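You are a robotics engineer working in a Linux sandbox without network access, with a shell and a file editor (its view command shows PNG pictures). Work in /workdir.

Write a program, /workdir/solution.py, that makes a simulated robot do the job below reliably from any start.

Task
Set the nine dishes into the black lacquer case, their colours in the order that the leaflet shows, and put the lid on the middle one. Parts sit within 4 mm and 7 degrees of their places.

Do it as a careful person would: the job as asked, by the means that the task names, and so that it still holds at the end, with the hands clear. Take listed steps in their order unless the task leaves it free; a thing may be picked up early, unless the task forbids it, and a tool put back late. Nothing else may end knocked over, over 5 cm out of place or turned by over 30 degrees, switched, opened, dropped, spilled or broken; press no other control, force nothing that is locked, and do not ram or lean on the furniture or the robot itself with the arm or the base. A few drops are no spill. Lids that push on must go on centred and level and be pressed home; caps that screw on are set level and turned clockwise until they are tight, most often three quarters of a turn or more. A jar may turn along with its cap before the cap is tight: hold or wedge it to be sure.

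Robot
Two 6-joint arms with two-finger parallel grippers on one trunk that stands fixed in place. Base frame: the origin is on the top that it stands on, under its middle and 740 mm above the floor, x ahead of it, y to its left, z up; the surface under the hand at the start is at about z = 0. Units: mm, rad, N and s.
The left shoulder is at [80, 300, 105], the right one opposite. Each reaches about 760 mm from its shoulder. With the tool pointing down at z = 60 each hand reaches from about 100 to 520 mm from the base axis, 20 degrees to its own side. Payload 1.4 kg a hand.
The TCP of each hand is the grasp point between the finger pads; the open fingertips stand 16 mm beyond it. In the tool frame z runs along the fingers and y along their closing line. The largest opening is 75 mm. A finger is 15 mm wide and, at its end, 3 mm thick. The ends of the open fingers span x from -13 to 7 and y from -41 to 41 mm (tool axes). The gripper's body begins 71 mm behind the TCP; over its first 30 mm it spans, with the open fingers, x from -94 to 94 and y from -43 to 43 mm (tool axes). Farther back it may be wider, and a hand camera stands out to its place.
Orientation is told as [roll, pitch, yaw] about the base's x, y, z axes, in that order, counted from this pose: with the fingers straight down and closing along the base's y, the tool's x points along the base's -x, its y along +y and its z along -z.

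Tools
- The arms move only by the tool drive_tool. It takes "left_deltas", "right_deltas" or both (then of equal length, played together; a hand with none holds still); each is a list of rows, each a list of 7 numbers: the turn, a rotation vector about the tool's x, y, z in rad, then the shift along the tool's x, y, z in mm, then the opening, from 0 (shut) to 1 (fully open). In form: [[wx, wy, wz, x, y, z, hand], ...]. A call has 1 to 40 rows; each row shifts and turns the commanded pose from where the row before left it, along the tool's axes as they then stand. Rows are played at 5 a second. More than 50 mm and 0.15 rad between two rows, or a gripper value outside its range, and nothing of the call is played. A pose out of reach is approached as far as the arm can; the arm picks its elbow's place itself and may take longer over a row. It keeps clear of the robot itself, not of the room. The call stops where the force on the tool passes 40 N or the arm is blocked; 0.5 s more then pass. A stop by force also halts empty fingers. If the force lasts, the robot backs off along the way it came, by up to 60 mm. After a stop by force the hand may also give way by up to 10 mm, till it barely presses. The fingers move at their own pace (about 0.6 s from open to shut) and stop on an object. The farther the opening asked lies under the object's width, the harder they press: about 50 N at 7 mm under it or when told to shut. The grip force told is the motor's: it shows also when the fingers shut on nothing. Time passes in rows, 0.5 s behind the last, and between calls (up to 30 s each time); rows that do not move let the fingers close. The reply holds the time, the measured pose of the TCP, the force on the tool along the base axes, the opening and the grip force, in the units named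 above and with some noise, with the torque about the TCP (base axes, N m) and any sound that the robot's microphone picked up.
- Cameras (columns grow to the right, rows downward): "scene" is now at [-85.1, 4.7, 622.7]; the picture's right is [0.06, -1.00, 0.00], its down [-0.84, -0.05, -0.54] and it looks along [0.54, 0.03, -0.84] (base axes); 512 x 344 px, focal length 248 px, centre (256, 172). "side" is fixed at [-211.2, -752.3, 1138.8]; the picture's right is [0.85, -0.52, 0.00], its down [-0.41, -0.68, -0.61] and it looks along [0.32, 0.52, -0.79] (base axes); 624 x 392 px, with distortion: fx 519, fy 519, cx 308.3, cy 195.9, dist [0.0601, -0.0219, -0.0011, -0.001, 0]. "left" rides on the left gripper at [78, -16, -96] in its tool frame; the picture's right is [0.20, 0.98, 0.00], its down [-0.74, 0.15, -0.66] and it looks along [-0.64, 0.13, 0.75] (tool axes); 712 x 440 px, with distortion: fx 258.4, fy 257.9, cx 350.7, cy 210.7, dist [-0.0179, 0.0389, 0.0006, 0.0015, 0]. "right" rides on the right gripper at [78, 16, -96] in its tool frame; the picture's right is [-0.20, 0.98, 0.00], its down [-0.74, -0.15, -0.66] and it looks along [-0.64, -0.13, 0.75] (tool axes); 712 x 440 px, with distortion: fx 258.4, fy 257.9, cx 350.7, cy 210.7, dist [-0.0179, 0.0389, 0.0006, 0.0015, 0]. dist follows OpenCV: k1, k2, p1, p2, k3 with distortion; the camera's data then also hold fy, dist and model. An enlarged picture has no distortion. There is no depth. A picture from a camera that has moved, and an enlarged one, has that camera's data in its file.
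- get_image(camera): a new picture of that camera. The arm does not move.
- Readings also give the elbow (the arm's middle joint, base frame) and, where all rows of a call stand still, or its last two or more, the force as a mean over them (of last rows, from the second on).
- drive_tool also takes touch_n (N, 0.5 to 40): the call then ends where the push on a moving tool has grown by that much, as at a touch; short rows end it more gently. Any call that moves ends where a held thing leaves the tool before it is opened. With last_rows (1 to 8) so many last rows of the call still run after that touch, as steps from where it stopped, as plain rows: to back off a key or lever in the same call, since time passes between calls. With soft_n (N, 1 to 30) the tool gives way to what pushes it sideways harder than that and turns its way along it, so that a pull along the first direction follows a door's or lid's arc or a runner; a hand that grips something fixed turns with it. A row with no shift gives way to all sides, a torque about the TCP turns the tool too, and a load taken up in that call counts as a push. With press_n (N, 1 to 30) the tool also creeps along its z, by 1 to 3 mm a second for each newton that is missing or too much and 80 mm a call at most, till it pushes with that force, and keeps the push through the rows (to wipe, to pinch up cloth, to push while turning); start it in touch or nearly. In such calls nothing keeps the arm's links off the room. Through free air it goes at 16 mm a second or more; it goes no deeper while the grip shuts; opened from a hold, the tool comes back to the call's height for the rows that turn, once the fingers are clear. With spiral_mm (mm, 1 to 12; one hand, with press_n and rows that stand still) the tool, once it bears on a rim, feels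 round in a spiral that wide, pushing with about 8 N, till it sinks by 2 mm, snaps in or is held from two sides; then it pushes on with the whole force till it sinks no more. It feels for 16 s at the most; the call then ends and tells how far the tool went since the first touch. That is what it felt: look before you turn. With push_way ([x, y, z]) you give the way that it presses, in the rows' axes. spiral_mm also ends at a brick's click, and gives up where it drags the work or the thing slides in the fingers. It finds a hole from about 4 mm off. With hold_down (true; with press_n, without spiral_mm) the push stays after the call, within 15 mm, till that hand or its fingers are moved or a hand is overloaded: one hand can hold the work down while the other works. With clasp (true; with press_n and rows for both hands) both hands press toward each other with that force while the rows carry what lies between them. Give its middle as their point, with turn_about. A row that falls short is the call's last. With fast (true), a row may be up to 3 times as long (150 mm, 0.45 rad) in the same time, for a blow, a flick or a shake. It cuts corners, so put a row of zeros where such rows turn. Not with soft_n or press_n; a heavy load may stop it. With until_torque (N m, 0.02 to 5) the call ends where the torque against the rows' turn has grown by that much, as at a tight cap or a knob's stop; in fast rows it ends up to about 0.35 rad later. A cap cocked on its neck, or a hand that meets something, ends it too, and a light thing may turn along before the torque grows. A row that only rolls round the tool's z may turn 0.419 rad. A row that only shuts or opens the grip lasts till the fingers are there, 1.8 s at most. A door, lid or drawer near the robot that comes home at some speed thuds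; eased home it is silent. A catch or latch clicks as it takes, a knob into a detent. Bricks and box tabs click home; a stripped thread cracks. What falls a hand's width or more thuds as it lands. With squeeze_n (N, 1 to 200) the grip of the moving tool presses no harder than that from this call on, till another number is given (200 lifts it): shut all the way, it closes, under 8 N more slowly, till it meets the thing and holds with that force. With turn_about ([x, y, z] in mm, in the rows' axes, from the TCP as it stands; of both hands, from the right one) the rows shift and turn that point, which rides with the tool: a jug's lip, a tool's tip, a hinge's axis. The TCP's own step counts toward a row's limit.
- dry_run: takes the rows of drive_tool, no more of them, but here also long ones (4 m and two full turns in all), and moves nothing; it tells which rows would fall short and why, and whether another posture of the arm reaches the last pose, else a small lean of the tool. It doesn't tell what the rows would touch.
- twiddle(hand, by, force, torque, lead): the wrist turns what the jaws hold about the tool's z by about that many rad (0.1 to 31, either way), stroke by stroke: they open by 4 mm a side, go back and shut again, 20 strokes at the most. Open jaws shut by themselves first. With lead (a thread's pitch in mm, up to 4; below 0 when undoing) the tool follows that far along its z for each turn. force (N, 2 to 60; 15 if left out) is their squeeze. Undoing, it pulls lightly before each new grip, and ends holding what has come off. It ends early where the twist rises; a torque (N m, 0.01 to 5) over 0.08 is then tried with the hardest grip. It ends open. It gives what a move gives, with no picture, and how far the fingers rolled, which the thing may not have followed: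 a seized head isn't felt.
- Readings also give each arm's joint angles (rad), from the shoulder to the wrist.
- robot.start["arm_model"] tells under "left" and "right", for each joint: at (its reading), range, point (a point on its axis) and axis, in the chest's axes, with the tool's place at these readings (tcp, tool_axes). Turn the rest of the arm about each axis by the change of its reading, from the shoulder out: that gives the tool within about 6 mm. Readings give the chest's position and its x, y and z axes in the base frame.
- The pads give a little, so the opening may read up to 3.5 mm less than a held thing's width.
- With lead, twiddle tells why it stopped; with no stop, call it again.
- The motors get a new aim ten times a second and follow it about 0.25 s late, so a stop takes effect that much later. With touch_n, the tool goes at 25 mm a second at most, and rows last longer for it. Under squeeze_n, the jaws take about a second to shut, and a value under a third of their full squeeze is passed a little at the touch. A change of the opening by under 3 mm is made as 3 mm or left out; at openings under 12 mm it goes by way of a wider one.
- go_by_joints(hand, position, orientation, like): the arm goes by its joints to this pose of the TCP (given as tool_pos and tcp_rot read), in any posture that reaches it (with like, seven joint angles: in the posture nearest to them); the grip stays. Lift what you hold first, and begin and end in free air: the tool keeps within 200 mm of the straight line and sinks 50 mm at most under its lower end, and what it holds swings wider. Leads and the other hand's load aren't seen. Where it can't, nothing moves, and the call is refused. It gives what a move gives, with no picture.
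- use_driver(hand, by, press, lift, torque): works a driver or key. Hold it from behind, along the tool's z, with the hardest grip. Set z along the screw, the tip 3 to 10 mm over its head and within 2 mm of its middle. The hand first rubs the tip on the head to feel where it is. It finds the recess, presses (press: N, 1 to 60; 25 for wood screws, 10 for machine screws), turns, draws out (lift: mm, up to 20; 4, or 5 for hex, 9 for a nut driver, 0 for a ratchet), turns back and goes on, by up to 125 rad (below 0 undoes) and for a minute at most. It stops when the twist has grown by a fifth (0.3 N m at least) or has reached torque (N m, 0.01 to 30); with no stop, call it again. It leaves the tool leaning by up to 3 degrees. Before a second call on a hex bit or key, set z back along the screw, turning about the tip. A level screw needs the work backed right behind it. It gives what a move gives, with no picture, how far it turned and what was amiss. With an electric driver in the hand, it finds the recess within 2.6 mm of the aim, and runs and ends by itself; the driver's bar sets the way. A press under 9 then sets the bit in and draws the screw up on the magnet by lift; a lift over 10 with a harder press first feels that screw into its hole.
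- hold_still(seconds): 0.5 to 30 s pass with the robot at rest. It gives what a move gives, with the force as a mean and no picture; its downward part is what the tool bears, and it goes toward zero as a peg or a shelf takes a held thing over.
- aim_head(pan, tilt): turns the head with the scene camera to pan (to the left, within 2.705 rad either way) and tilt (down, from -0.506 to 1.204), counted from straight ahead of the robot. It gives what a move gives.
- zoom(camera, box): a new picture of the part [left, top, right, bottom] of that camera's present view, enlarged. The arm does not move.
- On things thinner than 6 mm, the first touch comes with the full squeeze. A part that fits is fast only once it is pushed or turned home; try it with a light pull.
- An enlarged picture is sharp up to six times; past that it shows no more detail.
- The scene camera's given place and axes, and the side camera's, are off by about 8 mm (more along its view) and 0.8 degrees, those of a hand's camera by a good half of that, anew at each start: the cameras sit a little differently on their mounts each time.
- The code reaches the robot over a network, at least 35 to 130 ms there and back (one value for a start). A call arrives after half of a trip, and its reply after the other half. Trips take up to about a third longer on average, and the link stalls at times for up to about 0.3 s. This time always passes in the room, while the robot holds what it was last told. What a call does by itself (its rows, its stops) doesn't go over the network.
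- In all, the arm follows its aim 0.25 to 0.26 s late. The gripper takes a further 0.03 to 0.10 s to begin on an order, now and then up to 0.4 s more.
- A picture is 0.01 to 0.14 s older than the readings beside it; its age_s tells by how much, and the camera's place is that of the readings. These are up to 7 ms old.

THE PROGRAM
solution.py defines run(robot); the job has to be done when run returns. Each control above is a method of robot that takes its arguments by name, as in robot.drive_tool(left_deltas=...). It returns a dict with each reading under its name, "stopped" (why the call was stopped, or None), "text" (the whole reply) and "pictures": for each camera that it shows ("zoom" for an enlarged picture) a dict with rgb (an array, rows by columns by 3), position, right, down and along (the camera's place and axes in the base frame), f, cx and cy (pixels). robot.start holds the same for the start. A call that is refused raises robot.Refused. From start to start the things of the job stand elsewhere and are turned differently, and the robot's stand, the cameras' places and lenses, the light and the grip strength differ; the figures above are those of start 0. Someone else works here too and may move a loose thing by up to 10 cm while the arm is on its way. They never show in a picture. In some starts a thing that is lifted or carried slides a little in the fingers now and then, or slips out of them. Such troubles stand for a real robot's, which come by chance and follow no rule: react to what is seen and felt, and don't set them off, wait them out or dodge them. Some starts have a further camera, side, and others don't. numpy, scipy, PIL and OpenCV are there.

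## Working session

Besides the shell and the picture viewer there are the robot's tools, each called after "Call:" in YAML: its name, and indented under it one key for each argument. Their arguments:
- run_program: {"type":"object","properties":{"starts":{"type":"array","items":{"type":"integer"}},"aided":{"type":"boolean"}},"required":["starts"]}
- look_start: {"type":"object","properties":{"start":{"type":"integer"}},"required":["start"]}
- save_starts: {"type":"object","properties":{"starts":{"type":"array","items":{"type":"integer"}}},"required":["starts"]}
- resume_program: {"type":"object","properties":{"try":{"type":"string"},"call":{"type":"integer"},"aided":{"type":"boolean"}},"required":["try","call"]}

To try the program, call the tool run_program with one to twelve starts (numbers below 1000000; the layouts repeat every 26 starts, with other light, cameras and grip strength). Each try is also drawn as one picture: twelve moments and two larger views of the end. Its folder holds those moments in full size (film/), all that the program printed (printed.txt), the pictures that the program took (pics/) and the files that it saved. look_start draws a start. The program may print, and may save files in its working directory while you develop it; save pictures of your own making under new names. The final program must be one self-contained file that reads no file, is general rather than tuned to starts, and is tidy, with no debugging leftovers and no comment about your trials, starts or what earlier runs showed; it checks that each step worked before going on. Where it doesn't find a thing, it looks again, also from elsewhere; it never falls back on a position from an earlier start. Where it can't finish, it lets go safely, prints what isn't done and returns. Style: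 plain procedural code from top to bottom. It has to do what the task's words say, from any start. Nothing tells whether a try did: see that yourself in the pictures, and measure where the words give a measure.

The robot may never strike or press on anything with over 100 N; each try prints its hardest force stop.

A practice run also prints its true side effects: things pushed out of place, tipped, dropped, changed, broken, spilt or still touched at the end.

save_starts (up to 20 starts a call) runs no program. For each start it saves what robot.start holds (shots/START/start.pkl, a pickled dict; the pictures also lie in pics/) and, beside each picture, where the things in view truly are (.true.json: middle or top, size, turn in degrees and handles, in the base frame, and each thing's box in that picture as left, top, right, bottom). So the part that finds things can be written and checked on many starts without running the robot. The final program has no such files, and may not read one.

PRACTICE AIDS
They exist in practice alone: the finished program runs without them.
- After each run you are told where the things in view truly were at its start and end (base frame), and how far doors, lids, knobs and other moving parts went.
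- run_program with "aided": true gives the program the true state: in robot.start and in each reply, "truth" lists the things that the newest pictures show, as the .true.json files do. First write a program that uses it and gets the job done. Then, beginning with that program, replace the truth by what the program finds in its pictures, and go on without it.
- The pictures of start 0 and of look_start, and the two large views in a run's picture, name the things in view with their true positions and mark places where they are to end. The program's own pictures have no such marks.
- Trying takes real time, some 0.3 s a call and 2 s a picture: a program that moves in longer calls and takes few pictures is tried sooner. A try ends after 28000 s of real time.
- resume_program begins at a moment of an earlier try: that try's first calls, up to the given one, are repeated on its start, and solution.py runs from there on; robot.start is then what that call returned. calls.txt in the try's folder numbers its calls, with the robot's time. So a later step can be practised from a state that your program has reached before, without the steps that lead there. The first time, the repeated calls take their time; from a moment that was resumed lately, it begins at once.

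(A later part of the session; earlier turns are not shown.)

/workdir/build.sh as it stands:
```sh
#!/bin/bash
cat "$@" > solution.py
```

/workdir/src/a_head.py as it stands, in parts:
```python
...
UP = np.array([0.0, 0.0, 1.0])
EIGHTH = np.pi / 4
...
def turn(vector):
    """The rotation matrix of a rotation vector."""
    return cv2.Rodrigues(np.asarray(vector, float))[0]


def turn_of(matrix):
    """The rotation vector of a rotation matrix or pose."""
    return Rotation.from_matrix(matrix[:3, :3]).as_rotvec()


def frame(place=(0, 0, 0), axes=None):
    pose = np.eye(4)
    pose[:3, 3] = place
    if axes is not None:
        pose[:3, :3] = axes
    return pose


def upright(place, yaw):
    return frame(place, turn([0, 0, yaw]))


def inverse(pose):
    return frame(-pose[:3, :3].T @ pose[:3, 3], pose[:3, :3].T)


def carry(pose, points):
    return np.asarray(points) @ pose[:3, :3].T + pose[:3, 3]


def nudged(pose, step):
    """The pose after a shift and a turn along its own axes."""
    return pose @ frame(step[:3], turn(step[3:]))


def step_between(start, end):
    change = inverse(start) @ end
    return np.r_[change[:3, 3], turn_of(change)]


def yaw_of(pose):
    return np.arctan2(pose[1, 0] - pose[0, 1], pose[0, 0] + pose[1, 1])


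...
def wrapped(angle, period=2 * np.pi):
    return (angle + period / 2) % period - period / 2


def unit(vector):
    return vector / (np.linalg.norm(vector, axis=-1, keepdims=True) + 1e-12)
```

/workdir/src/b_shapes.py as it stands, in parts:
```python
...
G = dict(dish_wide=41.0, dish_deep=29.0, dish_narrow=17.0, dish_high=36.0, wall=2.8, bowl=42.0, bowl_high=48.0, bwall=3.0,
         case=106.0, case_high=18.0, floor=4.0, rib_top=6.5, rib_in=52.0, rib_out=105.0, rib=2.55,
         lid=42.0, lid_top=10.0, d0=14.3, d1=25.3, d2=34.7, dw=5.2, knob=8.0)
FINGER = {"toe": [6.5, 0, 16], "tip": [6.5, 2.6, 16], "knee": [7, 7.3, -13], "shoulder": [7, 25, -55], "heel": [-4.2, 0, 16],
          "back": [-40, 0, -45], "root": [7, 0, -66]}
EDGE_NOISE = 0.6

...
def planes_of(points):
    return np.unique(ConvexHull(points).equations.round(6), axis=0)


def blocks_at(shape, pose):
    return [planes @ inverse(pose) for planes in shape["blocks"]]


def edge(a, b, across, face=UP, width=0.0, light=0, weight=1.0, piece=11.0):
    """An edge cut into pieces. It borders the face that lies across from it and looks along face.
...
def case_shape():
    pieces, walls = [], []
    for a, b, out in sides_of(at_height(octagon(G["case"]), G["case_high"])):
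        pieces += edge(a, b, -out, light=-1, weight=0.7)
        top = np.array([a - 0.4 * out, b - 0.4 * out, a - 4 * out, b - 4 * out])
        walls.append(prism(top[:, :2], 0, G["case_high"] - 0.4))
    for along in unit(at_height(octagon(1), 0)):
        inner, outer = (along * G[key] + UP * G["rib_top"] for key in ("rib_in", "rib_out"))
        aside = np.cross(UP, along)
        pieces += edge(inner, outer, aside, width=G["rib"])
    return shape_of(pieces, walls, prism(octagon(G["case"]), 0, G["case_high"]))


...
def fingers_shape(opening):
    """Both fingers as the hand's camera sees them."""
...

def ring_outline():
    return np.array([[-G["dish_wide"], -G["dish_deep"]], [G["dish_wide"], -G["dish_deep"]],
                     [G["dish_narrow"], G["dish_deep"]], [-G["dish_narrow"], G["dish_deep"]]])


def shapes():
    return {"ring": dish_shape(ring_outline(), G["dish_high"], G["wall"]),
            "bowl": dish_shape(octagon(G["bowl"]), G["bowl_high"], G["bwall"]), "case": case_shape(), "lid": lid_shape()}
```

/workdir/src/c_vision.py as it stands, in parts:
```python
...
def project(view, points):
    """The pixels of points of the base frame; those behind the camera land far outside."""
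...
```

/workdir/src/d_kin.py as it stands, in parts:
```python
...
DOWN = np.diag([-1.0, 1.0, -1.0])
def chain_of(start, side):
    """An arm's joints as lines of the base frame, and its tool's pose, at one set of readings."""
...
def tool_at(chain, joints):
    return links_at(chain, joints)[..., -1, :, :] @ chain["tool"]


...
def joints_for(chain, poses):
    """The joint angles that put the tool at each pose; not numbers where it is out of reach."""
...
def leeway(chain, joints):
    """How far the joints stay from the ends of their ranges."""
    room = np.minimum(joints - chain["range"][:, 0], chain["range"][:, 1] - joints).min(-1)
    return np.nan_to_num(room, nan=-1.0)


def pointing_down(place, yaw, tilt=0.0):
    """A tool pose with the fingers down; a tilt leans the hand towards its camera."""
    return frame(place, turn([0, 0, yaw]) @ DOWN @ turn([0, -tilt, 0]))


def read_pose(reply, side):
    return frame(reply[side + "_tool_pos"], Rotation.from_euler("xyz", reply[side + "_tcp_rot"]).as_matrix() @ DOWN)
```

View /workdir/m1.png

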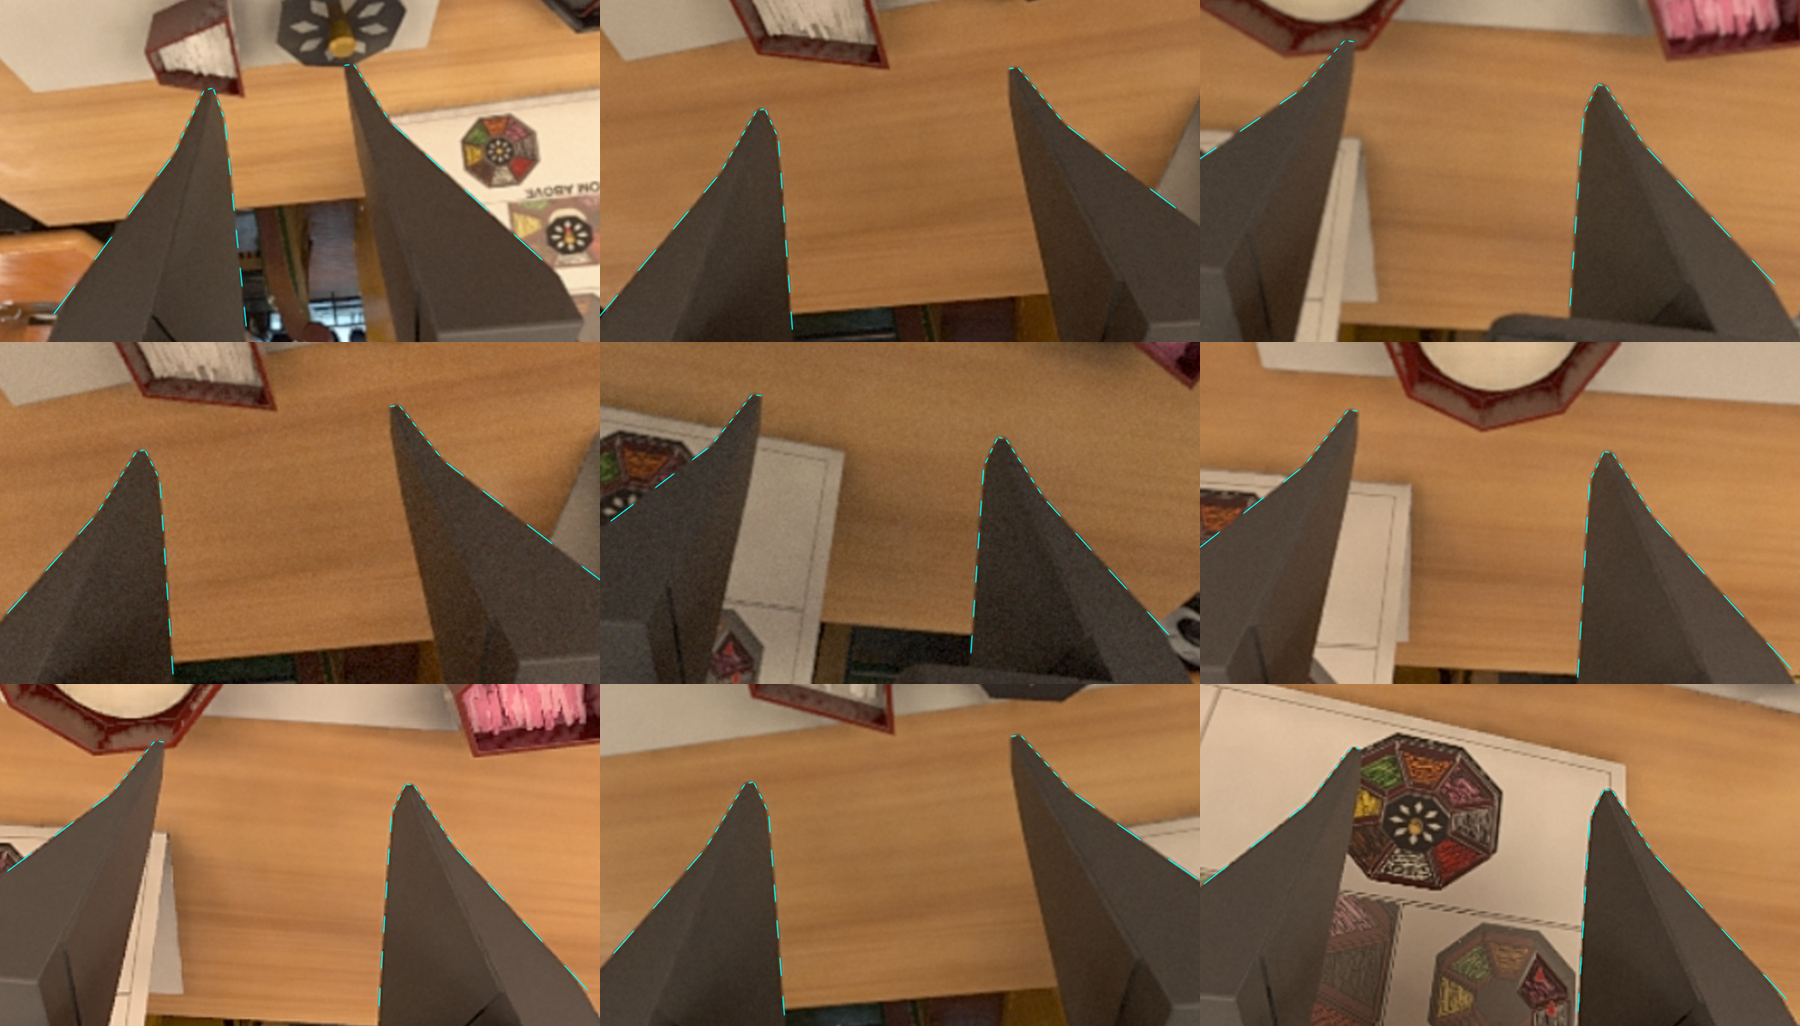

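```bash
cd /workdir && python3 - <<'E'
s=open('src/b_shapes.py').read()
import re
i=s.index('FINGER = {');j=s.index('EDGE_NOISE')
s=s[:i]+'''FINGER = {"toe": [6, 0, 16], "tip": [5.9, 2.8, 16], "knee": [6.1, 7.5, -11.1], "shoulder": [6.2, 25.7, -55],
          "heel": [-6.5, 0, 15.9], "back": [-45.2, 0, -36.2], "root": [6, 0, -66], "hip": [-58, 25, -55]}
'''+s[j:]
s=s.replace('''        pieces += edge(a, b, -out, light=-1, weight=0.7)
        top =''','''        pieces += edge(a, b, -out, light=-1, weight=0.7)
        pieces += edge(a - G["cwall"] * out, b - G["cwall"] * out, out, weight=0.2)
        top =''')
s=s.replace('case_high=18.0,','case_high=18.0, cwall=4.0, ring=73.0, plug=5.0,')
s=s.replace('''def ring_outline():''','''def joined(members):
    """One shape made of several, each given with its pose."""
    edges = {key: np.concatenate([carry(pose, shape["edges"][key]) if key in "ab" else
                                  shape["edges"][key] @ pose[:3, :3].T if key in ("across", "face") else
                                  shape["edges"][key] for shape, pose in members]) for key in members[0][0]["edges"]}
    return {"edges": edges, "blocks": [block for shape, pose in members for block in blocks_at(shape, pose)],
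            "hull": np.concatenate([carry(pose, shape["hull"]) for shape, pose in members])}


def ring_outline():''')
s+='''
SHAPES = shapes()


'''
open('src/b_shapes.py','w').write(s)
E
cat > src/e_motion.py <<'E'
# ---------------------------------------------------------------- moving the arms

FRICTION = np.array([0.005, 0.017, 0.009, 0.010, 0.011, 0.007])
INNER_RADIUS = 200.0


def arm_of(robot, side):
    """All that is kept about an arm. Its errors are six joint offsets and a shift of its foot."""
    chain, pose = chain_of(robot.start, side), read_pose(robot.start, side)
    joints = joints_for(chain, pose)
    return {"robot": robot, "side": side, "chain": chain, "joints": joints, "aim": joints, "sent": pose,
            "lead": np.array([-FRICTION, FRICTION]), "hand": 1.0, "opening": robot.start[side + "_opening"],
            "errors": np.zeros(9), "doubt": np.diag(np.r_[0.02, 0.02, 0.02, 0.04, 0.04, 0.05, 7, 7, 2] ** 2),
            "mount": inverse(pose) @ view_of(robot.start["pictures"][side])["pose"], "held": None, "grip": None}


def tool_of(arm, joints=None, errors=None):
    """Where the tool truly is at these readings, as far as the arm's errors are known."""
    errors = arm["errors"] if errors is None else errors
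    return frame(errors[6:]) @ tool_at(arm["chain"], (arm["joints"] if joints is None else joints) + errors[:6])


def readings_for(arm, poses):
    return joints_for(arm["chain"], frame(-arm["errors"][6:]) @ poses) - arm["errors"][:6]


def learn_errors(arm, seen, known):
    """Refine the arm's errors from a thing that its camera has seen at another pose than is known."""
    in_tool = inverse(tool_of(arm)) @ seen
    effect = np.array([step_between(seen, tool_of(arm, errors=arm["errors"] + change) @ in_tool)
                       for change in 1e-4 * np.eye(9)]).T / 1e-4
    miss = step_between(seen, known)
    spread = effect @ arm["doubt"] @ effect.T + np.diag(np.r_[2.5, 2.5, 2.5, 0.02, 0.02, 0.015] ** 2)
    if miss @ np.linalg.solve(spread, miss) < 30:
        gain = arm["doubt"] @ effect.T @ np.linalg.inv(spread)
        arm["errors"] = arm["errors"] + gain @ miss
        arm["doubt"] = arm["doubt"] - gain @ effect @ arm["doubt"]
    return tool_of(arm) @ in_tool


def take_readings(arm, reply):
    arm["joints"] = joints_for(arm["chain"], read_pose(reply, arm["side"]))
    arm["opening"] = reply[arm["side"] + "_opening"]


def send(arm, aims, **options):
    """Drive through these joint aims; tells whether all of them were played."""
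    rows = []
    for pose in tool_at(arm["chain"], np.array(aims)):
        step = step_between(arm["sent"], pose)
        rows.append([*step[3:].tolist(), *step[:3].tolist(), arm["hand"]])
        arm["sent"] = pose
    arm["aim"] = aims[-1]
    for first in range(0, len(rows), 40):
        reply = arm["robot"].drive_tool(**{arm["side"] + "_deltas": rows[first:first + 40]}, **options)
        take_readings(arm, reply)
        if reply["stopped"]:
            arm["aim"], arm["sent"] = arm["joints"], read_pose(reply, arm["side"])
            return False
    return True


def follow(arm, path, free=True):
    """Take the joints along a path. Each is aimed ahead by the lead that its friction asks for."""
    aims, aim, last, way = [], arm["aim"], arm["joints"], np.zeros(6, int)
    moved = np.zeros(6, bool)
    for joints in path:
        moving = np.abs(joints - last) > 0.0015
        way = np.where(moving, joints > last, way)
        last = np.where(moving, joints, last)
        moved |= moving
        aim = np.where(moved, joints + arm["lead"][way, np.arange(6)], aim)
        aims.append(np.clip(aim, *arm["chain"]["range"].T))
    played = send(arm, aims)
    if played and free:
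        arm["lead"][way, np.arange(6)] += 0.4 * moved * np.clip(path[-1] - arm["joints"], -0.008, 0.008)
    return played


def eased(length, pace):
    """The shares of a way at which its rows end, with a soft start and stop."""
    count = int(1.5 * length / pace) + 2
    share = np.arange(1, count + 1) / count
    return share * share * (3 - 2 * share)


def glide(arm, goal, pace=8.0, free=True):
    """Move the tool along a straight line, by at most pace mm a row."""
    start = tool_of(arm)
    step = step_between(start, goal)
    shares = eased(max(np.linalg.norm(step[:3]), 200 * np.linalg.norm(step[3:])), pace)
    path = readings_for(arm, np.array([nudged(start, step * share) for share in shares]))
    return leeway(arm["chain"], path).min() > -0.02 and follow(arm, path, free)


def way_across(arm, start, goal, shares):
    """Tool poses from start to goal: straight, but round the arm's foot and within the wrist's range."""
    foot = arm["chain"]["points"][0, :2]
    ends = np.array([start[:2, 3], goal[:2, 3]]) - foot
    bearings, radii = np.arctan2(ends[:, 1], ends[:, 0]), np.linalg.norm(ends, axis=1)
    yaws = bearings + wrapped(np.array([yaw_of(pose[:3, :3] @ DOWN) for pose in (start, goal)]) - bearings)
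    first, last = (turn([0, 0, -yaw]) @ pose[:3, :3] for yaw, pose in zip(yaws, (start, goal)))
    lean = turn_of(last @ first.T)
    poses = []
    for share in shares:
        bearing, radius, roll, height = (a + (b - a) * share for a, b in
                                         (bearings, radii, yaws - bearings, (start[2, 3], goal[2, 3])))
        sweep = bearings[1] - bearings[0] + 1e-9
        chord = radii.prod() * np.sin(sweep) / (radii[0] * np.sin(sweep * share) + radii[1] * np.sin(sweep * (1 - share)))
        radius = max(min(radius, chord), min(radius, INNER_RADIUS + 60)) if abs(sweep) < 3 else radius
        place = np.r_[foot + radius * np.array([np.cos(bearing), np.sin(bearing)]), height]
        poses.append(frame(place, turn([0, 0, bearing + roll]) @ turn(lean * share) @ first))
    return np.array(poses)


def swing(arm, goal):
    """Move the raised tool across to another raised pose."""
    start = tool_of(arm)
    rough = np.r_[[start], way_across(arm, start, goal, np.arange(1, 13) / 12)]
    steps = np.array([step_between(a, b) for a, b in zip(rough, rough[1:])])
    length = 12 * max(np.linalg.norm(steps[:, :3], axis=1).max(), 300 * np.linalg.norm(steps[:, 3:], axis=1).max())
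    path = readings_for(arm, way_across(arm, start, goal, eased(length, 24.0 if arm["held"] else 34.0)))
    return leeway(arm["chain"], path).min() > -0.05 and follow(arm, path)


def set_fingers(arm, opening, squeeze=None):
    arm["hand"] = float(np.clip(opening / 75, 0, 1))
    send(arm, [arm["aim"]] * 5, **({"squeeze_n": squeeze} if squeeze else {}))


def raised(pose, by):
    return frame([0, 0, by]) @ pose


E
cat > src/g_handling.py <<'E'
# ---------------------------------------------------------------- looking with a hand's camera

def calibrate_camera(arm):
    """Find how the hand's camera truly sits from where the fingers show in its picture."""
    picture = arm["robot"].get_image(camera=arm["side"])["pictures"][arm["side"]]
    pose, quality, _ = locate(view_of(picture, arm["mount"]), fingers_shape(arm["opening"]), np.eye(4), 4.5, 0.007)
    if quality > 0.7:
        arm["mount"] = inverse(pose) @ arm["mount"]
    return quality > 0.7


def hand_view(arm):
    picture = arm["robot"].get_image(camera=arm["side"])["pictures"][arm["side"]]
    tool = tool_of(arm)
    view = view_of(picture, tool @ arm["mount"])
    view["blocks"] = [planes_of(carry(tool, solid)) for solid in fingers_shape(arm["opening"])["solids"]]
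    return view


def behind(view, shape, pose):
    """The view with one more thing that may hide others."""
    return view | {"blocks": view["blocks"] + blocks_at(shape, pose)}


def sight(view, shape, prior, spreads):
    """A thing's pose in a view, sought ever wider round the prior; None where it does not show."""
    for shift, lean in spreads:
        pose, quality, _ = locate(view, shape, prior, shift, lean)
        if quality > 0.62:
            return pose
    return None


def filled_case(world):
    """The case with all that sits in it, as one shape."""
    return joined([(SHAPES["case"], np.eye(4))] + [(SHAPES[part["kind"]], part["seat"])
                                                   for part in world["parts"] if part["seat"] is not None])


# ---------------------------------------------------------------- taking and placing

WIDTHS = {"ring": 58.0, "bowl": 3.0, "lid": 17.0}
OPENINGS = {"ring": 75.0, "bowl": 20.0, "lid": 45.0}
STAGES = {"ring": [(43, 1.3), (19, 1.1), (6, 0.8)], "bowl": [(43, 1.2), (28, 1.5)], "lid": [(11, 0.9)]}
CARRY_HEIGHT = 68.0


def grip_on(kind, yaw, tilt):
    """The tool's pose in a part's frame."""
    depth = {"ring": 17.0, "bowl": 38.5, "lid": 14.0}[kind]
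    tool = pointing_down([0, 0, 0], yaw, tilt)
    ahead = unit(tool[:3, 0] * [1, 1, 0])
    tips = ahead * (3.5 - 10 * np.tan(tilt)) * (kind != "bowl") + UP * (depth + 6 * np.sin(tilt))
    if kind == "bowl":
        tips[1] += G["bowl"] - G["bwall"] / 2
    return frame(tips - 16 * tool[:3, 2]) @ tool


def place_of(index):
    """Where a part belongs, in the case's frame: the ring from the near side round to the right, then the middle."""
    if index < 8:
        return upright([0, 0, G["floor"]], index * EIGHTH) @ frame([0, -G["ring"], 0])
    return frame([0, 0, G["floor"] + (G["bowl_high"] - G["plug"]) * (index == 9)])


def corner_miss(kind, pose, goal):
    """How far a part's corners stand sideways from where they should."""
    hull = SHAPES[kind]["hull"]
    return np.linalg.norm((carry(pose, hull) - carry(goal, hull))[:, :2], axis=1).max()


def look_at_held(arm, view):
    """Measure how the part lies in the fingers; tells whether it is still there."""
    tool = tool_of(arm)
    pose = sight(view, SHAPES[arm["held"]["kind"]], tool @ inverse(arm["grip"]), [(1.5, 0.03), (5, 0.12)])
    if pose is not None:
        arm["grip"] = inverse(pose) @ tool
    return pose is not None


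def take(world, arm, part, grip):
    """Grip a part and lift it; tells whether the hand holds it."""
    kind = part["kind"]
    lift = CARRY_HEIGHT - part["pose"][2, 3]
    arm["hand"] = OPENINGS[kind] / 75
    if not swing(arm, raised(part["pose"] @ grip, lift - 10)):
        return False
    seen = sight(hand_view(arm), SHAPES[kind], part["pose"], [(8, 0.06), (16, 0.12)])
    if seen is None:
        return False
    pose = learn_errors(arm, seen, part["pose"])
    for above, limit in (({"ring": 29, "bowl": 19, "lid": 28}[kind], 3.0), (0, 2.0)):
        for _ in range(3):
            glide(arm, pose @ frame([0, 0, above]) @ grip)
            pose = sight(hand_view(arm), SHAPES[kind], pose, [(3, 0.03), (8, 0.1)])
            if pose is None:
                glide(arm, raised(tool_of(arm), lift - 10 - above))
                return False
            if np.linalg.norm(step_between(pose @ frame([0, 0, above]) @ grip, tool_of(arm))[:3]) < limit:
                break
    set_fingers(arm, 0, 45)
    arm["held"], arm["grip"] = part, inverse(pose) @ tool_of(arm)
    glide(arm, raised(tool_of(arm), lift), 12.0)
    return look_at_held(arm, hand_view(arm))


def look_into_case(world, arm, case, spreads):
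    """The case's pose as the hand's camera sees it past the held part."""
    view = hand_view(arm)
    if not look_at_held(arm, view):
        return None
    view = behind(view, SHAPES[arm["held"]["kind"]], tool_of(arm) @ inverse(arm["grip"]))
    return sight(view, filled_case(world), case, spreads)


def seat(world, arm, place):
    """Lower the held part into its place in the case, lining it up on the way."""
    part, kind = arm["held"], arm["held"]["kind"]
    above = max(CARRY_HEIGHT - place[2, 3], 25)
    if not swing(arm, raised(world["case"] @ place, above) @ arm["grip"]):
        return False
    case = look_into_case(world, arm, world["case"], [(6, 0.03), (14, 0.07)])
    if case is None:
        return False
    case = learn_errors(arm, case, world["case"])
    for above, limit in STAGES[kind] + [(-3, 9)]:
        for _ in range(5):
            glide(arm, case @ raised(place, above) @ arm["grip"], 5.0, above > 0)
            case = look_into_case(world, arm, case, [(1.5, 0.012), (5, 0.03)])
            if case is None:
                return False
            now = inverse(case) @ tool_of(arm) @ inverse(arm["grip"])
            note("stage", part["name"], above, step_between(place, now), corner_miss(kind, now, place))
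            if corner_miss(kind, now, place) < limit:
                break
    set_fingers(arm, WIDTHS[kind] + 12)
    arm["held"] = None
    glide(arm, raised(tool_of(arm), 45))
    view = hand_view(arm)
    pose = sight(view, SHAPES[kind], case @ now, [(2, 0.03)])
    case = sight(behind(view, SHAPES[kind], case @ now), filled_case(world), case, [(2, 0.015)])
    if pose is not None and case is not None:
        now = inverse(case) @ pose
        note("left", part["name"], 0, step_between(place, now), corner_miss(kind, now, place))
    part["seat"] = now
    return True


E
cat > devlog.py <<'E'
import pickle,time
LOG=[];NOTES=[]
def note(*a):
    NOTES.append(a)
    if a[0] in('stage','left'): print(a[0],a[1][:6],a[2],np.round(a[3][:3],1),np.degrees(a[3][3:]).round(1),round(a[4],1))
    else: print(*a)
_locate=locate
def locate(view,shape,prior,shift,lean,yaw=None,rise=None):
    r=_locate(view,shape,prior,shift,lean,yaw,rise)
    LOG.append(dict(pic=view.get('pic'),pose=view['pose'],blocks=view['blocks'],shape=next((k for k,s in SHAPES.items() if s is shape),shape),prior=prior,args=(shift,lean,yaw,rise),r=r,note=len(NOTES)))
    return r
_view_of=view_of
def view_of(picture,pose=None):
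    return _view_of(picture,pose)|{'pic':picture}
MOVES=[]
_follow=follow
def follow(arm,path,free=True):
    q0=arm['joints'];r=_follow(arm,path,free)
    MOVES.append(dict(side=arm['side'],q0=q0,path=path,q=arm['joints'],aim=arm['aim'],free=free,ok=r,held=bool(arm['held']),lead=arm['lead'].copy(),note=len(NOTES),opening=arm['opening']))
    if not r: print('STOPPED',arm['side'],tool_of(arm)[:3,3].round())
    return r
def dump(**kw): pickle.dump(dict(log=LOG,notes=NOTES,moves=MOVES,**kw),open('log.pkl','wb'))
E
cat > exp5.py <<'E'
NAMES=['carrot dish','cucumber dish','egg yolk dish','beef dish','egg white dish','pepper dish','mushroom dish','radish dish','wheat wrap dish','inlaid lid']
def tp(t): return upright([*t['centre'][:2],t['centre'][2]-t['size'][2]/2],np.radians(t['yaw']))
def park(arm):
    sg=1 if arm['side']=='left' else -1
    swing(arm,pointing_down([60+330*np.cos(1.3),sg*(300+330*np.sin(1.3)),130],sg*1.3,.3))
def run(robot):
    t={x['name']:x for x in robot.start['truth']}
    arms=[arm_of(robot,s) for s in('left','right')]
    world=dict(case=tp(t['lacquer case']),parts=[dict(name=n,kind='ring' if i<8 else 'bowl' if i==8 else 'lid',seat=None) for i,n in enumerate(NAMES)])
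    try:
        for a in arms: calibrate_camera(a);park(a)
        for i,part in enumerate(world['parts']):
            t.update({x['name']:x for x in robot.get_image(camera='scene')['truth']})
            if part['name'] not in t: print('unseen');continue
            part['pose']=tp(t[part['name']]);k=part['kind'];opts=[]
            for a in arms:
              for wall in range(8 if i==8 else 1):
                for yaw in (np.arange(8)*EIGHTH if i==9 else (0,np.pi)):
                  for tilt in (0,.15,.3,.45):
                    for sym in range(8 if i>7 else 1):
                        g=upright([0,0,0],wall*EIGHTH)@grip_on(k,yaw,tilt);pl=place_of(i)@upright([0,0,0],sym*EIGHTH)
                        opts.append((a,g,pl,tilt,np.array([part['pose']@g,raised(part['pose']@g,60),world['case']@pl@g,raised(world['case']@pl@g,64 if i<9 else 25)])))
            best=None
            for a in arms:
                o=[x for x in opts if x[0] is a];m=leeway(a['chain'],readings_for(a,np.array([x[4] for x in o]))).min(1)
                for x,mm in zip(o,m):
                    c=min(mm,.25)-.3*x[3]+.01*mm
                    if mm>.03 and (best is None or c>best[0]): best=(c,x,mm)
            if best is None: print(part['name'],'no plan');continue
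            a,g,pl,tilt,_=best[1];print(part['name'],a['side'],tilt,round(best[2],2))
            if take(world,a,part,g):
                print(' opening',a['opening'],'grip off',step_between(g,a['grip'])[:3].round(1),np.degrees(step_between(g,a['grip'])[3:]).round(1))
                if not seat(world,a,pl): print('SEAT FAILED');break
            else:
                print('TAKE FAILED',a['opening'])
                if a['held']: break
            park(a)
        p=robot.get_image(camera='scene')['pictures']['scene'];v=view_of(p);u=project(v,world['case'][:3,3])
        robot.zoom(camera='scene',box=[u[0]-66,u[1]-48,u[0]+66,u[1]+40])
        for a in arms: print(a['errors'].round(3),a['lead'].round(3).tolist())
    finally: dump(truth=t)
E
./build.sh src/a_head.py src/b_shapes.py src/c_vision.py src/d_kin.py src/e_motion.py src/g_handling.py devlog.py exp5.py && python3 -c "exec(open('solution.py').read())"
```

```text
(no output)
```

Call:
run_program:
  starts: [0,9]
  aided: true

```text
start 0: the program ran to its end; ended at 547 s after 346 calls; force stops 0; side effects: nine lid is still touched; picture: runs/009_start0/film.png
truly, at the start (base frame, mm): lacquer case middle [315.0, -4.0, 9.0], turned -89.0 degrees; carrot dish middle [227.0, -177.0, 26.0], turned -175.0 degrees; cucumber dish middle [269.0, 200.0, 26.0], turned 56.0 degrees; egg yolk dish middle [232.0, 486.0, 23.0], turned -45.0 degrees; beef dish middle [281.0, -310.0, 26.0], turned 86.0 degrees; egg white dish middle [380.0, -317.0, 26.0], turned 177.0 degrees; pepper dish middle [271.0, 310.0, 26.0], turned 99.0 degrees; mushroom dish middle [240.0, -456.0, 26.0], turned 180.0 degrees; radish dish middle [381.0, 398.0, 26.0], turned -142.0 degrees; wheat wrap dish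 middle [381.0, 227.0, 32.0], turned -76.0 degrees; inlaid lid middle [386.0, -219.0, 24.0], turned -102.0 degrees; dish board middle [328.0, -310.0, 4.0], turned -90.0 degrees; dish board middle [318.0, 313.0, 4.0], turned -86.0 degrees; nine dishes leaflet middle [619.0, 37.0, 133.0], turned -86.0 degrees
truly, at the end (base frame, mm): lacquer case middle [293.0, 36.0, 9.0], turned -90.0 degrees; carrot dish middle [218.0, 32.0, 24.0], turned -90.0 degrees; cucumber dish middle [242.0, -19.0, 24.0], turned -45.0 degrees; egg yolk dish middle [292.0, -39.0, 24.0], turned 0.0 degrees; beef dish middle [345.0, -18.0, 24.0], turned 45.0 degrees; egg white dish middle [380.0, -317.0, 26.0], turned 177.0 degrees; pepper dish middle [345.0, 89.0, 24.0], turned 135.0 degrees; mushroom dish middle [295.0, 110.0, 24.0], turned -180.0 degrees; radish dish middle [240.0, 89.0, 24.0], turned -135.0 degrees; wheat wrap dish middle [291.0, 37.0, 49.0], turned -97.0 degrees; inlaid lid middle [330.0, -25.0, 90.0], turned 0.0 degrees; nine dishes leaflet middle [619.0, 37.0, 133.0], turned -86.0 degrees; dish board middle [328.0, -310.0, 4.0], turned -90.0 degrees; dish board middle [318.0, 313.0, 4.0], turned -86.0 degrees
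 -0.3 -0.2] 1.7
stage mushro 19 [-3.   3.6 12.9] [ 2.5 -0.3 -0.2] 4.9
stage mushro 19 [-2.5  1.6 16.6] [0.5 0.3 0.4] 3.2
stage mushro 19 [ 0.1  2.5 19. ] [-0.1  0.2  0.1] 2.6
stage mushro 19 [-0.3 -0.5 23.1] [-0.4  0.5  0.2] 0.7
stage mushro 6 [0.8 0.4 4.6] [ 1.3  0.  -0.2] 1.0
stage mushro 6 [2.5 0.2 4.7] [0.7 0.  0.1] 2.6
stage mushro 6 [ 1.4 -0.2  5.1] [0.2 0.5 0.1] 1.9
stage mushro 6 [-0.4  0.1  6.1] [-1.4 -0.  -0.3] 1.3
stage mushro 6 [-1.8  0.2  4.8] [-0.5 -0.4  0.1] 2.2
stage mushro -3 [-3.  -0.7  4.2] [-0.7  1.   0.2] 3.2
left mushro 0 [-1.7  2.   0.9] [-1.5  2.1  1.7] 4.3
radish dish left 0 0.27
 opening 56.4 grip off [-1.4 -0.2 -0.7] [ 0.1 -0.3 -0. ]
stage radish 43 [ 1.6 -1.4 44. ] [ 0.7  0.1 -0.6] 2.7
stage radish 43 [ 0.9 -1.2 42.1] [-0.  -0.2 -0.1] 1.5
stage radish 43 [ 0.2 -0.7 42.1] [ 0.1  0.  -0.1] 0.8
stage radish 19 [-1.  -0.8 18.2] [-0.  -0.   0.1] 1.4
stage radish 19 [-1.2 -1.  17. ] [ 0.1 -0.1 -0.1] 1.7
stage radish 19 [-0.3  0.8 19. ] [ 0.1 -0.3 -0.1] 1.0
stage radish 6 [0.7 2.9 7.8] [ 0.9  0.1 -0.3] 3.1
stage radish 6 [1.4 1.5 6.7] [ 0.6  0.7 -0.5] 2.5
stage radish 6 [1.3 2.1 7.7] [ 1.4  0.6 -0.8] 2.9
stage radish 6 [1.5 2.4 8.3] [ 1.6  0.4 -0.7] 3.2
stage radish 6 [0.8 2.1 8.3] [ 1.1  0.1 -0.5] 2.6
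stage radish -3 [0.8 5.  7.7] [ 1.8 -0.2 -1.2] 5.8
left radish 0 [3.6 7.  4.7] [4.3 0.3 0.4] 8.3
wheat wrap dish left 0 0.22
 opening 2.6 grip off [1.3 0.5 1.4] [ 2.8 -0.3  1. ]
stage wheat  43 [-1.8 -0.9 40.8] [ 0.7  0.7 -0.5] 2.4
stage wheat  43 [-1.7  0.2 40.8] [0.3 0.5 0.1] 1.7
stage wheat  43 [-1.1  0.1 41.9] [0.3 0.2 0.2] 1.3
stage wheat  43 [ 0.9  1.4 44.8] [-1.1  1.1 -0.2] 3.1
stage wheat  43 [-2.5 -1.3 39.2] [-0.8  1.6  0.3] 3.0
stage wheat  28 [ 0.6  0.1 33.2] [ 0.6 -0.5 -0.2] 0.8
stage wheat  -3 [ 8.2  4.9 27.9] [ 4.  -5.2  1.5] 10.9
stage wheat  -3 [ 9.1  5.  30.5] [ 4.5 -5.1 -0.3] 10.7
stage wheat  -3 [ 9.8  3.2 34.1] [ 3.5 -3.3 -0.4] 10.6
stage wheat  -3 [ 8.4  4.8 32. ] [ 4.7 -5.2 -0.8] 10.3
stage wheat  -3 [10.   4.6 34.1] [ 3.2 -3.3 -1.2] 11.9
inlaid lid right 0.15 0.31
 opening 16.1 grip off [-0.3  0.2  0.1] [-0.1 -0.3 -0.1]
SEAT FAILED
[ 3.000e-03  4.000e-03  1.000e-03  3.300e-02  3.000e-02 -5.200e-02
  7.984e+00 -3.325e+00 -5.100e-02] [[-0.005, -0.018, -0.015, -0.022, -0.016, -0.005], [0.003, 0.012, 0.014, 0.006, 0.004, 0.004]]
[ 2.000e-03  2.000e-03 -6.000e-03 -1.200e-02  1.000e-02 -6.700e-02
 -5.108e+00  3.257e+00  3.020e-01] [[-0.004, -0.015, -0.013, -0.01, -0.009, -0.0], [0.009, 0.016, 0.002, 0.008, 0.01, 0.006]]

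start 9: the program ran to its end; ended at 29 s after 17 calls; force stops 0; side effects: nine cucumber is still touched; picture: runs/009_start9/film.png
truly, at the start (base frame, mm): lacquer case middle [377.0, 21.0, 9.0], turned -89.0 degrees; carrot dish middle [229.0, -201.0, 26.0], turned 1.0 degrees; cucumber dish middle [291.0, 204.0, 26.0], turned -81.0 degrees; egg yolk dish middle [292.0, 476.0, 26.0], turned -14.0 degrees; beef dish middle [268.0, -295.0, 26.0], turned 86.0 degrees; egg white dish middle [375.0, -363.0, 26.0], turned -23.0 degrees; pepper dish middle [290.0, 314.0, 26.0], turned 96.0 degrees; mushroom dish middle [208.0, -405.0, 26.0], turned 96.0 degrees; radish dish middle [426.0, 458.0, 26.0], turned 81.0 degrees; wheat wrap dish middle [391.0, 199.0, 32.0], turned -170.0 degrees; inlaid lid middle [373.0, -205.0, 24.0], turned -102.0 degrees; dish board middle [337.0, 315.0, 4.0], turned -89.0 degrees; dish board middle [315.0, -295.0, 4.0], turned -90.0 degrees; nine dishes leaflet middle [619.0, 58.0, 133.0], turned -90.0 degrees
truly, at the end (base frame, mm): lacquer case middle [377.0, 21.0, 9.0], turned -89.0 degrees; carrot dish middle [229.0, -201.0, 26.0], turned 1.0 degrees; cucumber dish middle [293.0, 203.0, 86.0], turned -81.0 degrees; egg yolk dish middle [292.0, 476.0, 26.0], turned -14.0 degrees; beef dish middle [268.0, -295.0, 26.0], turned 86.0 degrees; egg white dish middle [375.0, -363.0, 26.0], turned -23.0 degrees; pepper dish middle [290.0, 314.0, 26.0], turned 96.0 degrees; mushroom dish middle [208.0, -405.0, 26.0], turned 96.0 degrees; radish dish middle [426.0, 458.0, 26.0], turned 81.0 degrees; wheat wrap dish middle [391.0, 199.0, 32.0], turned -170.0 degrees; inlaid lid middle [373.0, -205.0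, 24.0], turned -102.0 degrees; dish board middle [337.0, 315.0, 4.0], turned -89.0 degrees; nine dishes leaflet middle [619.0, 58.0, 133.0], turned -90.0 degrees; dish board middle [315.0, -295.0, 4.0], turned -90.0 degrees
carrot dish no plan
cucumber dish left 0.15 0.24
TAKE FAILED 56.2
[ 0.004 -0.007 -0.006  0.007 -0.015 -0.024 -0.42   0.491  0.329] [[-0.005, -0.014, -0.01, -0.013, -0.008, -0.005], [0.005, 0.012, 0.01, 0.01, 0.01, 0.004]]
[0. 0. 0. 0. 0. 0. 0. 0. 0.] [[-0.005, -0.017, -0.009, -0.009, -0.011, -0.005], [0.005, 0.014, 0.009, 0.01, 0.008, 0.007]]
```

```bash
cd /workdir && cat runs/009_start0/printed.txt | head -130
```

```text
carrot dish right 0 0.22
 opening 56.2 grip off [-0.2  0.3 -0.4] [-0.5 -0.1  0. ]
stage carrot 43 [ 0.8  0.6 42.3] [-0.6 -0.8  0.8] 1.8
stage carrot 43 [ 0.4 -1.2 40. ] [-0.8 -0.8  0.2] 1.5
stage carrot 43 [-1.3 -1.1 41.5] [ 0.   0.1 -0.1] 1.8
stage carrot 43 [-1.3 -0.9 43.2] [0.1 0.1 0.1] 1.6
stage carrot 43 [ 0.7 -0.8 43.4] [ 0.1 -0.   0. ] 1.1
stage carrot 19 [ 1.  -0.3 17.3] [ 0.1 -0.1 -0. ] 1.1
stage carrot 6 [-0.6  0.1  4.6] [ 0.6  0.  -0.1] 0.7
stage carrot -3 [ 0.5 -0.1 -0.3] [-0.4  0.3 -0.2] 0.7
left carrot 0 [ 0.7  0.  -0.2] [-0.2  0.8 -0.1] 1.2
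cucumber dish left 0.15 0.28
 opening 56.4 grip off [-0.  -0.3  1.3] [-0.3  0.   0.1]
stage cucumb 43 [ 0.4  0.2 40.1] [ 0.5  0.2 -0.1] 0.6
stage cucumb 19 [-0.5 -1.7 16.3] [ 0.6  1.  -0.9] 2.8
stage cucumb 19 [-2.8 -0.2 12.7] [ 1.2  2.4 -0.5] 3.1
stage cucumb 19 [ 0.4  0.4 16.3] [-0.7 -0.9 -0. ] 0.8
stage cucumb 6 [-0.   0.8  5.4] [-0.2 -0.1  0.5] 1.3
stage cucumb 6 [-0.1  1.1  5. ] [0.  0.3 0.3] 1.3
stage cucumb 6 [0.5 0.3 5. ] [ 0.1 -0.1 -0.5] 0.8
stage cucumb 6 [-0.4 -0.2  7.2] [ 0.1 -0.2 -0.1] 0.6
stage cucumb -3 [-3.2 -0.   0.3] [ 0.8 -1.8 -0.3] 4.6
left cucumb 0 [-2.7  0.1  1.9] [ 1.1 -3.3  1. ] 5.3
egg yolk dish left 0.3 0.25
 opening 56.4 grip off [-0.1 -0.4 -0.1] [ 0.3 -0.3 -0.2]
stage egg yo 43 [-2.7  0.7 38.1] [ 1.3  1.3 -0.1] 2.9
stage egg yo 43 [-1.2  1.9 38.1] [ 0.8  0.6 -0.1] 2.3
stage egg yo 43 [-1.5  2.1 37.5] [ 0.7  0.8 -0. ] 2.7
stage egg yo 43 [ 1.  -1.4 42.9] [-0.3  0.4  0.1] 1.9
stage egg yo 43 [ 0.3  0.9 44.6] [-0.4  0.1  0.1] 1.4
stage egg yo 19 [ 0.6  0.1 18.5] [0.  0.1 0.2] 0.8
stage egg yo 6 [0.4 0.4 4.5] [0.7 0.9 0.2] 1.1
stage egg yo 6 [0.3 0.4 5.4] [0.2 0.1 0.1] 0.6
stage egg yo -3 [-1.6  0.3 -0.1] [-0.2 -4.   0.4] 4.4
left egg yo 0 [-1.4  0.6  0.9] [ 0.6 -4.5  0.4] 4.5
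beef dish right 0.15 0.28
 opening 56.4 grip off [-0.9  0.3  1. ] [ 0.1  0.3 -0. ]
stage beef d 43 [-1.3  1.  43.2] [-0.3  0.2 -0.6] 2.2
stage beef d 43 [ 2.8 -0.5 43.9] [-0.3 -0.2 -0.4] 3.1
stage beef d 43 [-0.1 -0.6 39.9] [-0.2  0.2  0.1] 0.7
stage beef d 19 [-1.5  0.6 21.3] [0.  0.2 0.1] 1.7
stage beef d 19 [-0.6  0.5 20.7] [-0.   0.2  0.2] 0.9
stage beef d 6 [-0.5  0.5  5.2] [0.1 0.1 0.2] 0.9
stage beef d 6 [0.7 0.2 5. ] [ 0.4 -1.3  0.4] 1.1
stage beef d 6 [0.1 0.2 5.8] [-0.2  0.6 -0.6] 0.9
stage beef d 6 [-0.8  0.3  2.7] [-0.1  0.6 -0.2] 1.0
stage beef d 6 [-0.9  1.1  3.7] [ 0.2 -0.5  0.5] 1.8
stage beef d -3 [0.2 0.5 1.3] [ 0.3 -0.6  0.1] 0.6
left beef d 0 [-0.3  0.6  1. ] [-0.4 -0.5 -0.3] 1.2
egg white dish no plan
pepper dish left 0.15 0.31
 opening 56.2 grip off [ 1.2 -2.1 -0.4] [-0.9  1.  -0.6]
stage pepper 43 [ 1.1  2.3 43.5] [-0.4  0.4 -0.1] 2.9
stage pepper 43 [ 0.2  2.5 40.7] [-1.2 -1.1  1. ] 4.0
stage pepper 43 [ 1.6  1.2 37.3] [-0.3 -0.8  0.2] 2.2
stage pepper 43 [-0.3  0.7 42.4] [-0.2  0.1 -0.1] 0.9
stage pepper 19 [-2.1  1.3 20.4] [-0.2  0.6 -1.2] 3.5
stage pepper 19 [ 3.8  0.2 15.3] [ 0.8 -1.7  0.4] 4.0
stage pepper 19 [ 2.3 -1.2 16. ] [ 0.2 -0.9  0.9] 3.4
stage pepper 19 [ 0.3 -1.5 18.9] [-0.3 -0.1 -0.2] 1.6
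stage pepper 19 [-0.1 -0.  18.4] [ 0.6  0.2 -0.3] 0.6
stage pepper 6 [0.1 0.3 7.1] [ 0.3  0.  -0.2] 0.4
stage pepper -3 [-0.7  0.2  3.2] [-1.  -1.2 -0.5] 2.1
left pepper 0 [-0.2 -2.2 -2.8] [-0.5 -4.8 -2.4] 5.8
mushroom dish right 0.3 0.25
 opening 56.4 grip off [0.2 0.2 0.7] [-0.3 -0.4 -0.1]
stage mushro 43 [ 1.6 -0.  41.4] [0.6 0.7 0.1] 2.1
stage mushro 43 [ 2.2  2.4 40.6] [ 0.6 -1.  -2.1] 4.4
stage mushro 43 [ 1.7  2.5 37.2] [ 1.  -0.9 -0.4] 3.3
stage mushro 43 [-0.2  1.  40.1] [ 0.6 -0.2 -0.2] 1.2
stage mushro 19 [-0.4  1.5 20.2] [ 1.5 -0.3 -0.2] 1.7
stage mushro 19 [-3.   3.6 12.9] [ 2.5 -0.3 -0.2] 4.9
stage mushro 19 [-2.5  1.6 16.6] [0.5 0.3 0.4] 3.2
stage mushro 19 [ 0.1  2.5 19. ] [-0.1  0.2  0.1] 2.6
stage mushro 19 [-0.3 -0.5 23.1] [-0.4  0.5  0.2] 0.7
stage mushro 6 [0.8 0.4 4.6] [ 1.3  0.  -0.2] 1.0
stage mushro 6 [2.5 0.2 4.7] [0.7 0.  0.1] 2.6
stage mushro 6 [ 1.4 -0.2  5.1] [0.2 0.5 0.1] 1.9
stage mushro 6 [-0.4  0.1  6.1] [-1.4 -0.  -0.3] 1.3
stage mushro 6 [-1.8  0.2  4.8] [-0.5 -0.4  0.1] 2.2
stage mushro -3 [-3.  -0.7  4.2] [-0.7  1.   0.2] 3.2
left mushro 0 [-1.7  2.   0.9] [-1.5  2.1  1.7] 4.3
radish dish left 0 0.27
 opening 56.4 grip off [-1.4 -0.2 -0.7] [ 0.1 -0.3 -0. ]
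stage radish 43 [ 1.6 -1.4 44. ] [ 0.7  0.1 -0.6] 2.7
stage radish 43 [ 0.9 -1.2 42.1] [-0.  -0.2 -0.1] 1.5
stage radish 43 [ 0.2 -0.7 42.1] [ 0.1  0.  -0.1] 0.8
stage radish 19 [-1.  -0.8 18.2] [-0.  -0.   0.1] 1.4
stage radish 19 [-1.2 -1.  17. ] [ 0.1 -0.1 -0.1] 1.7
stage radish 19 [-0.3  0.8 19. ] [ 0.1 -0.3 -0.1] 1.0
stage radish 6 [0.7 2.9 7.8] [ 0.9  0.1 -0.3] 3.1
stage radish 6 [1.4 1.5 6.7] [ 0.6  0.7 -0.5] 2.5
stage radish 6 [1.3 2.1 7.7] [ 1.4  0.6 -0.8] 2.9
stage radish 6 [1.5 2.4 8.3] [ 1.6  0.4 -0.7] 3.2
stage radish 6 [0.8 2.1 8.3] [ 1.1  0.1 -0.5] 2.6
stage radish -3 [0.8 5.  7.7] [ 1.8 -0.2 -1.2] 5.8
left radish 0 [3.6 7.  4.7] [4.3 0.3 0.4] 8.3
wheat wrap dish left 0 0.22
 opening 2.6 grip off [1.3 0.5 1.4] [ 2.8 -0.3  1. ]
stage wheat  43 [-1.8 -0.9 40.8] [ 0.7  0.7 -0.5] 2.4
stage wheat  43 [-1.7  0.2 40.8] [0.3 0.5 0.1] 1.7
stage wheat  43 [-1.1  0.1 41.9] [0.3 0.2 0.2] 1.3
stage wheat  43 [ 0.9  1.4 44.8] [-1.1  1.1 -0.2] 3.1
stage wheat  43 [-2.5 -1.3 39.2] [-0.8  1.6  0.3] 3.0
stage wheat  28 [ 0.6  0.1 33.2] [ 0.6 -0.5 -0.2] 0.8
stage wheat  -3 [ 8.2  4.9 27.9] [ 4.  -5.2  1.5] 10.9
stage wheat  -3 [ 9.1  5.  30.5] [ 4.5 -5.1 -0.3] 10.7
stage wheat  -3 [ 9.8  3.2 34.1] [ 3.5 -3.3 -0.4] 10.6
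stage wheat  -3 [ 8.4  4.8 32. ] [ 4.7 -5.2 -0.8] 10.3
stage wheat  -3 [10.   4.6 34.1] [ 3.2 -3.3 -1.2] 11.9
inlaid lid right 0.15 0.31
 opening 16.1 grip off [-0.3  0.2  0.1] [-0.1 -0.3 -0.1]
SEAT FAILED
[ 3.000e-03  4.000e-03  1.000e-03  3.300e-02  3.000e-02 -5.200e-02
  7.984e+00 -3.325e+00 -5.100e-02] [[-0.005, -0.018, -0.015, -0.022, -0.016, -0.005], [0.003, 0.012, 0.014, 0.006, 0.004, 0.004]]
[ 2.000e-03  2.000e-03 -6.000e-03 -1.200e-02  1.000e-02 -6.700e-02
 -5.108e+00  3.257e+00  3.020e-01] [[-0.004, -0.015, -0.013, -0.01, -0.009, -0.0], [0.009, 0.016, 0.002, 0.008, 0.01, 0.006]]
```

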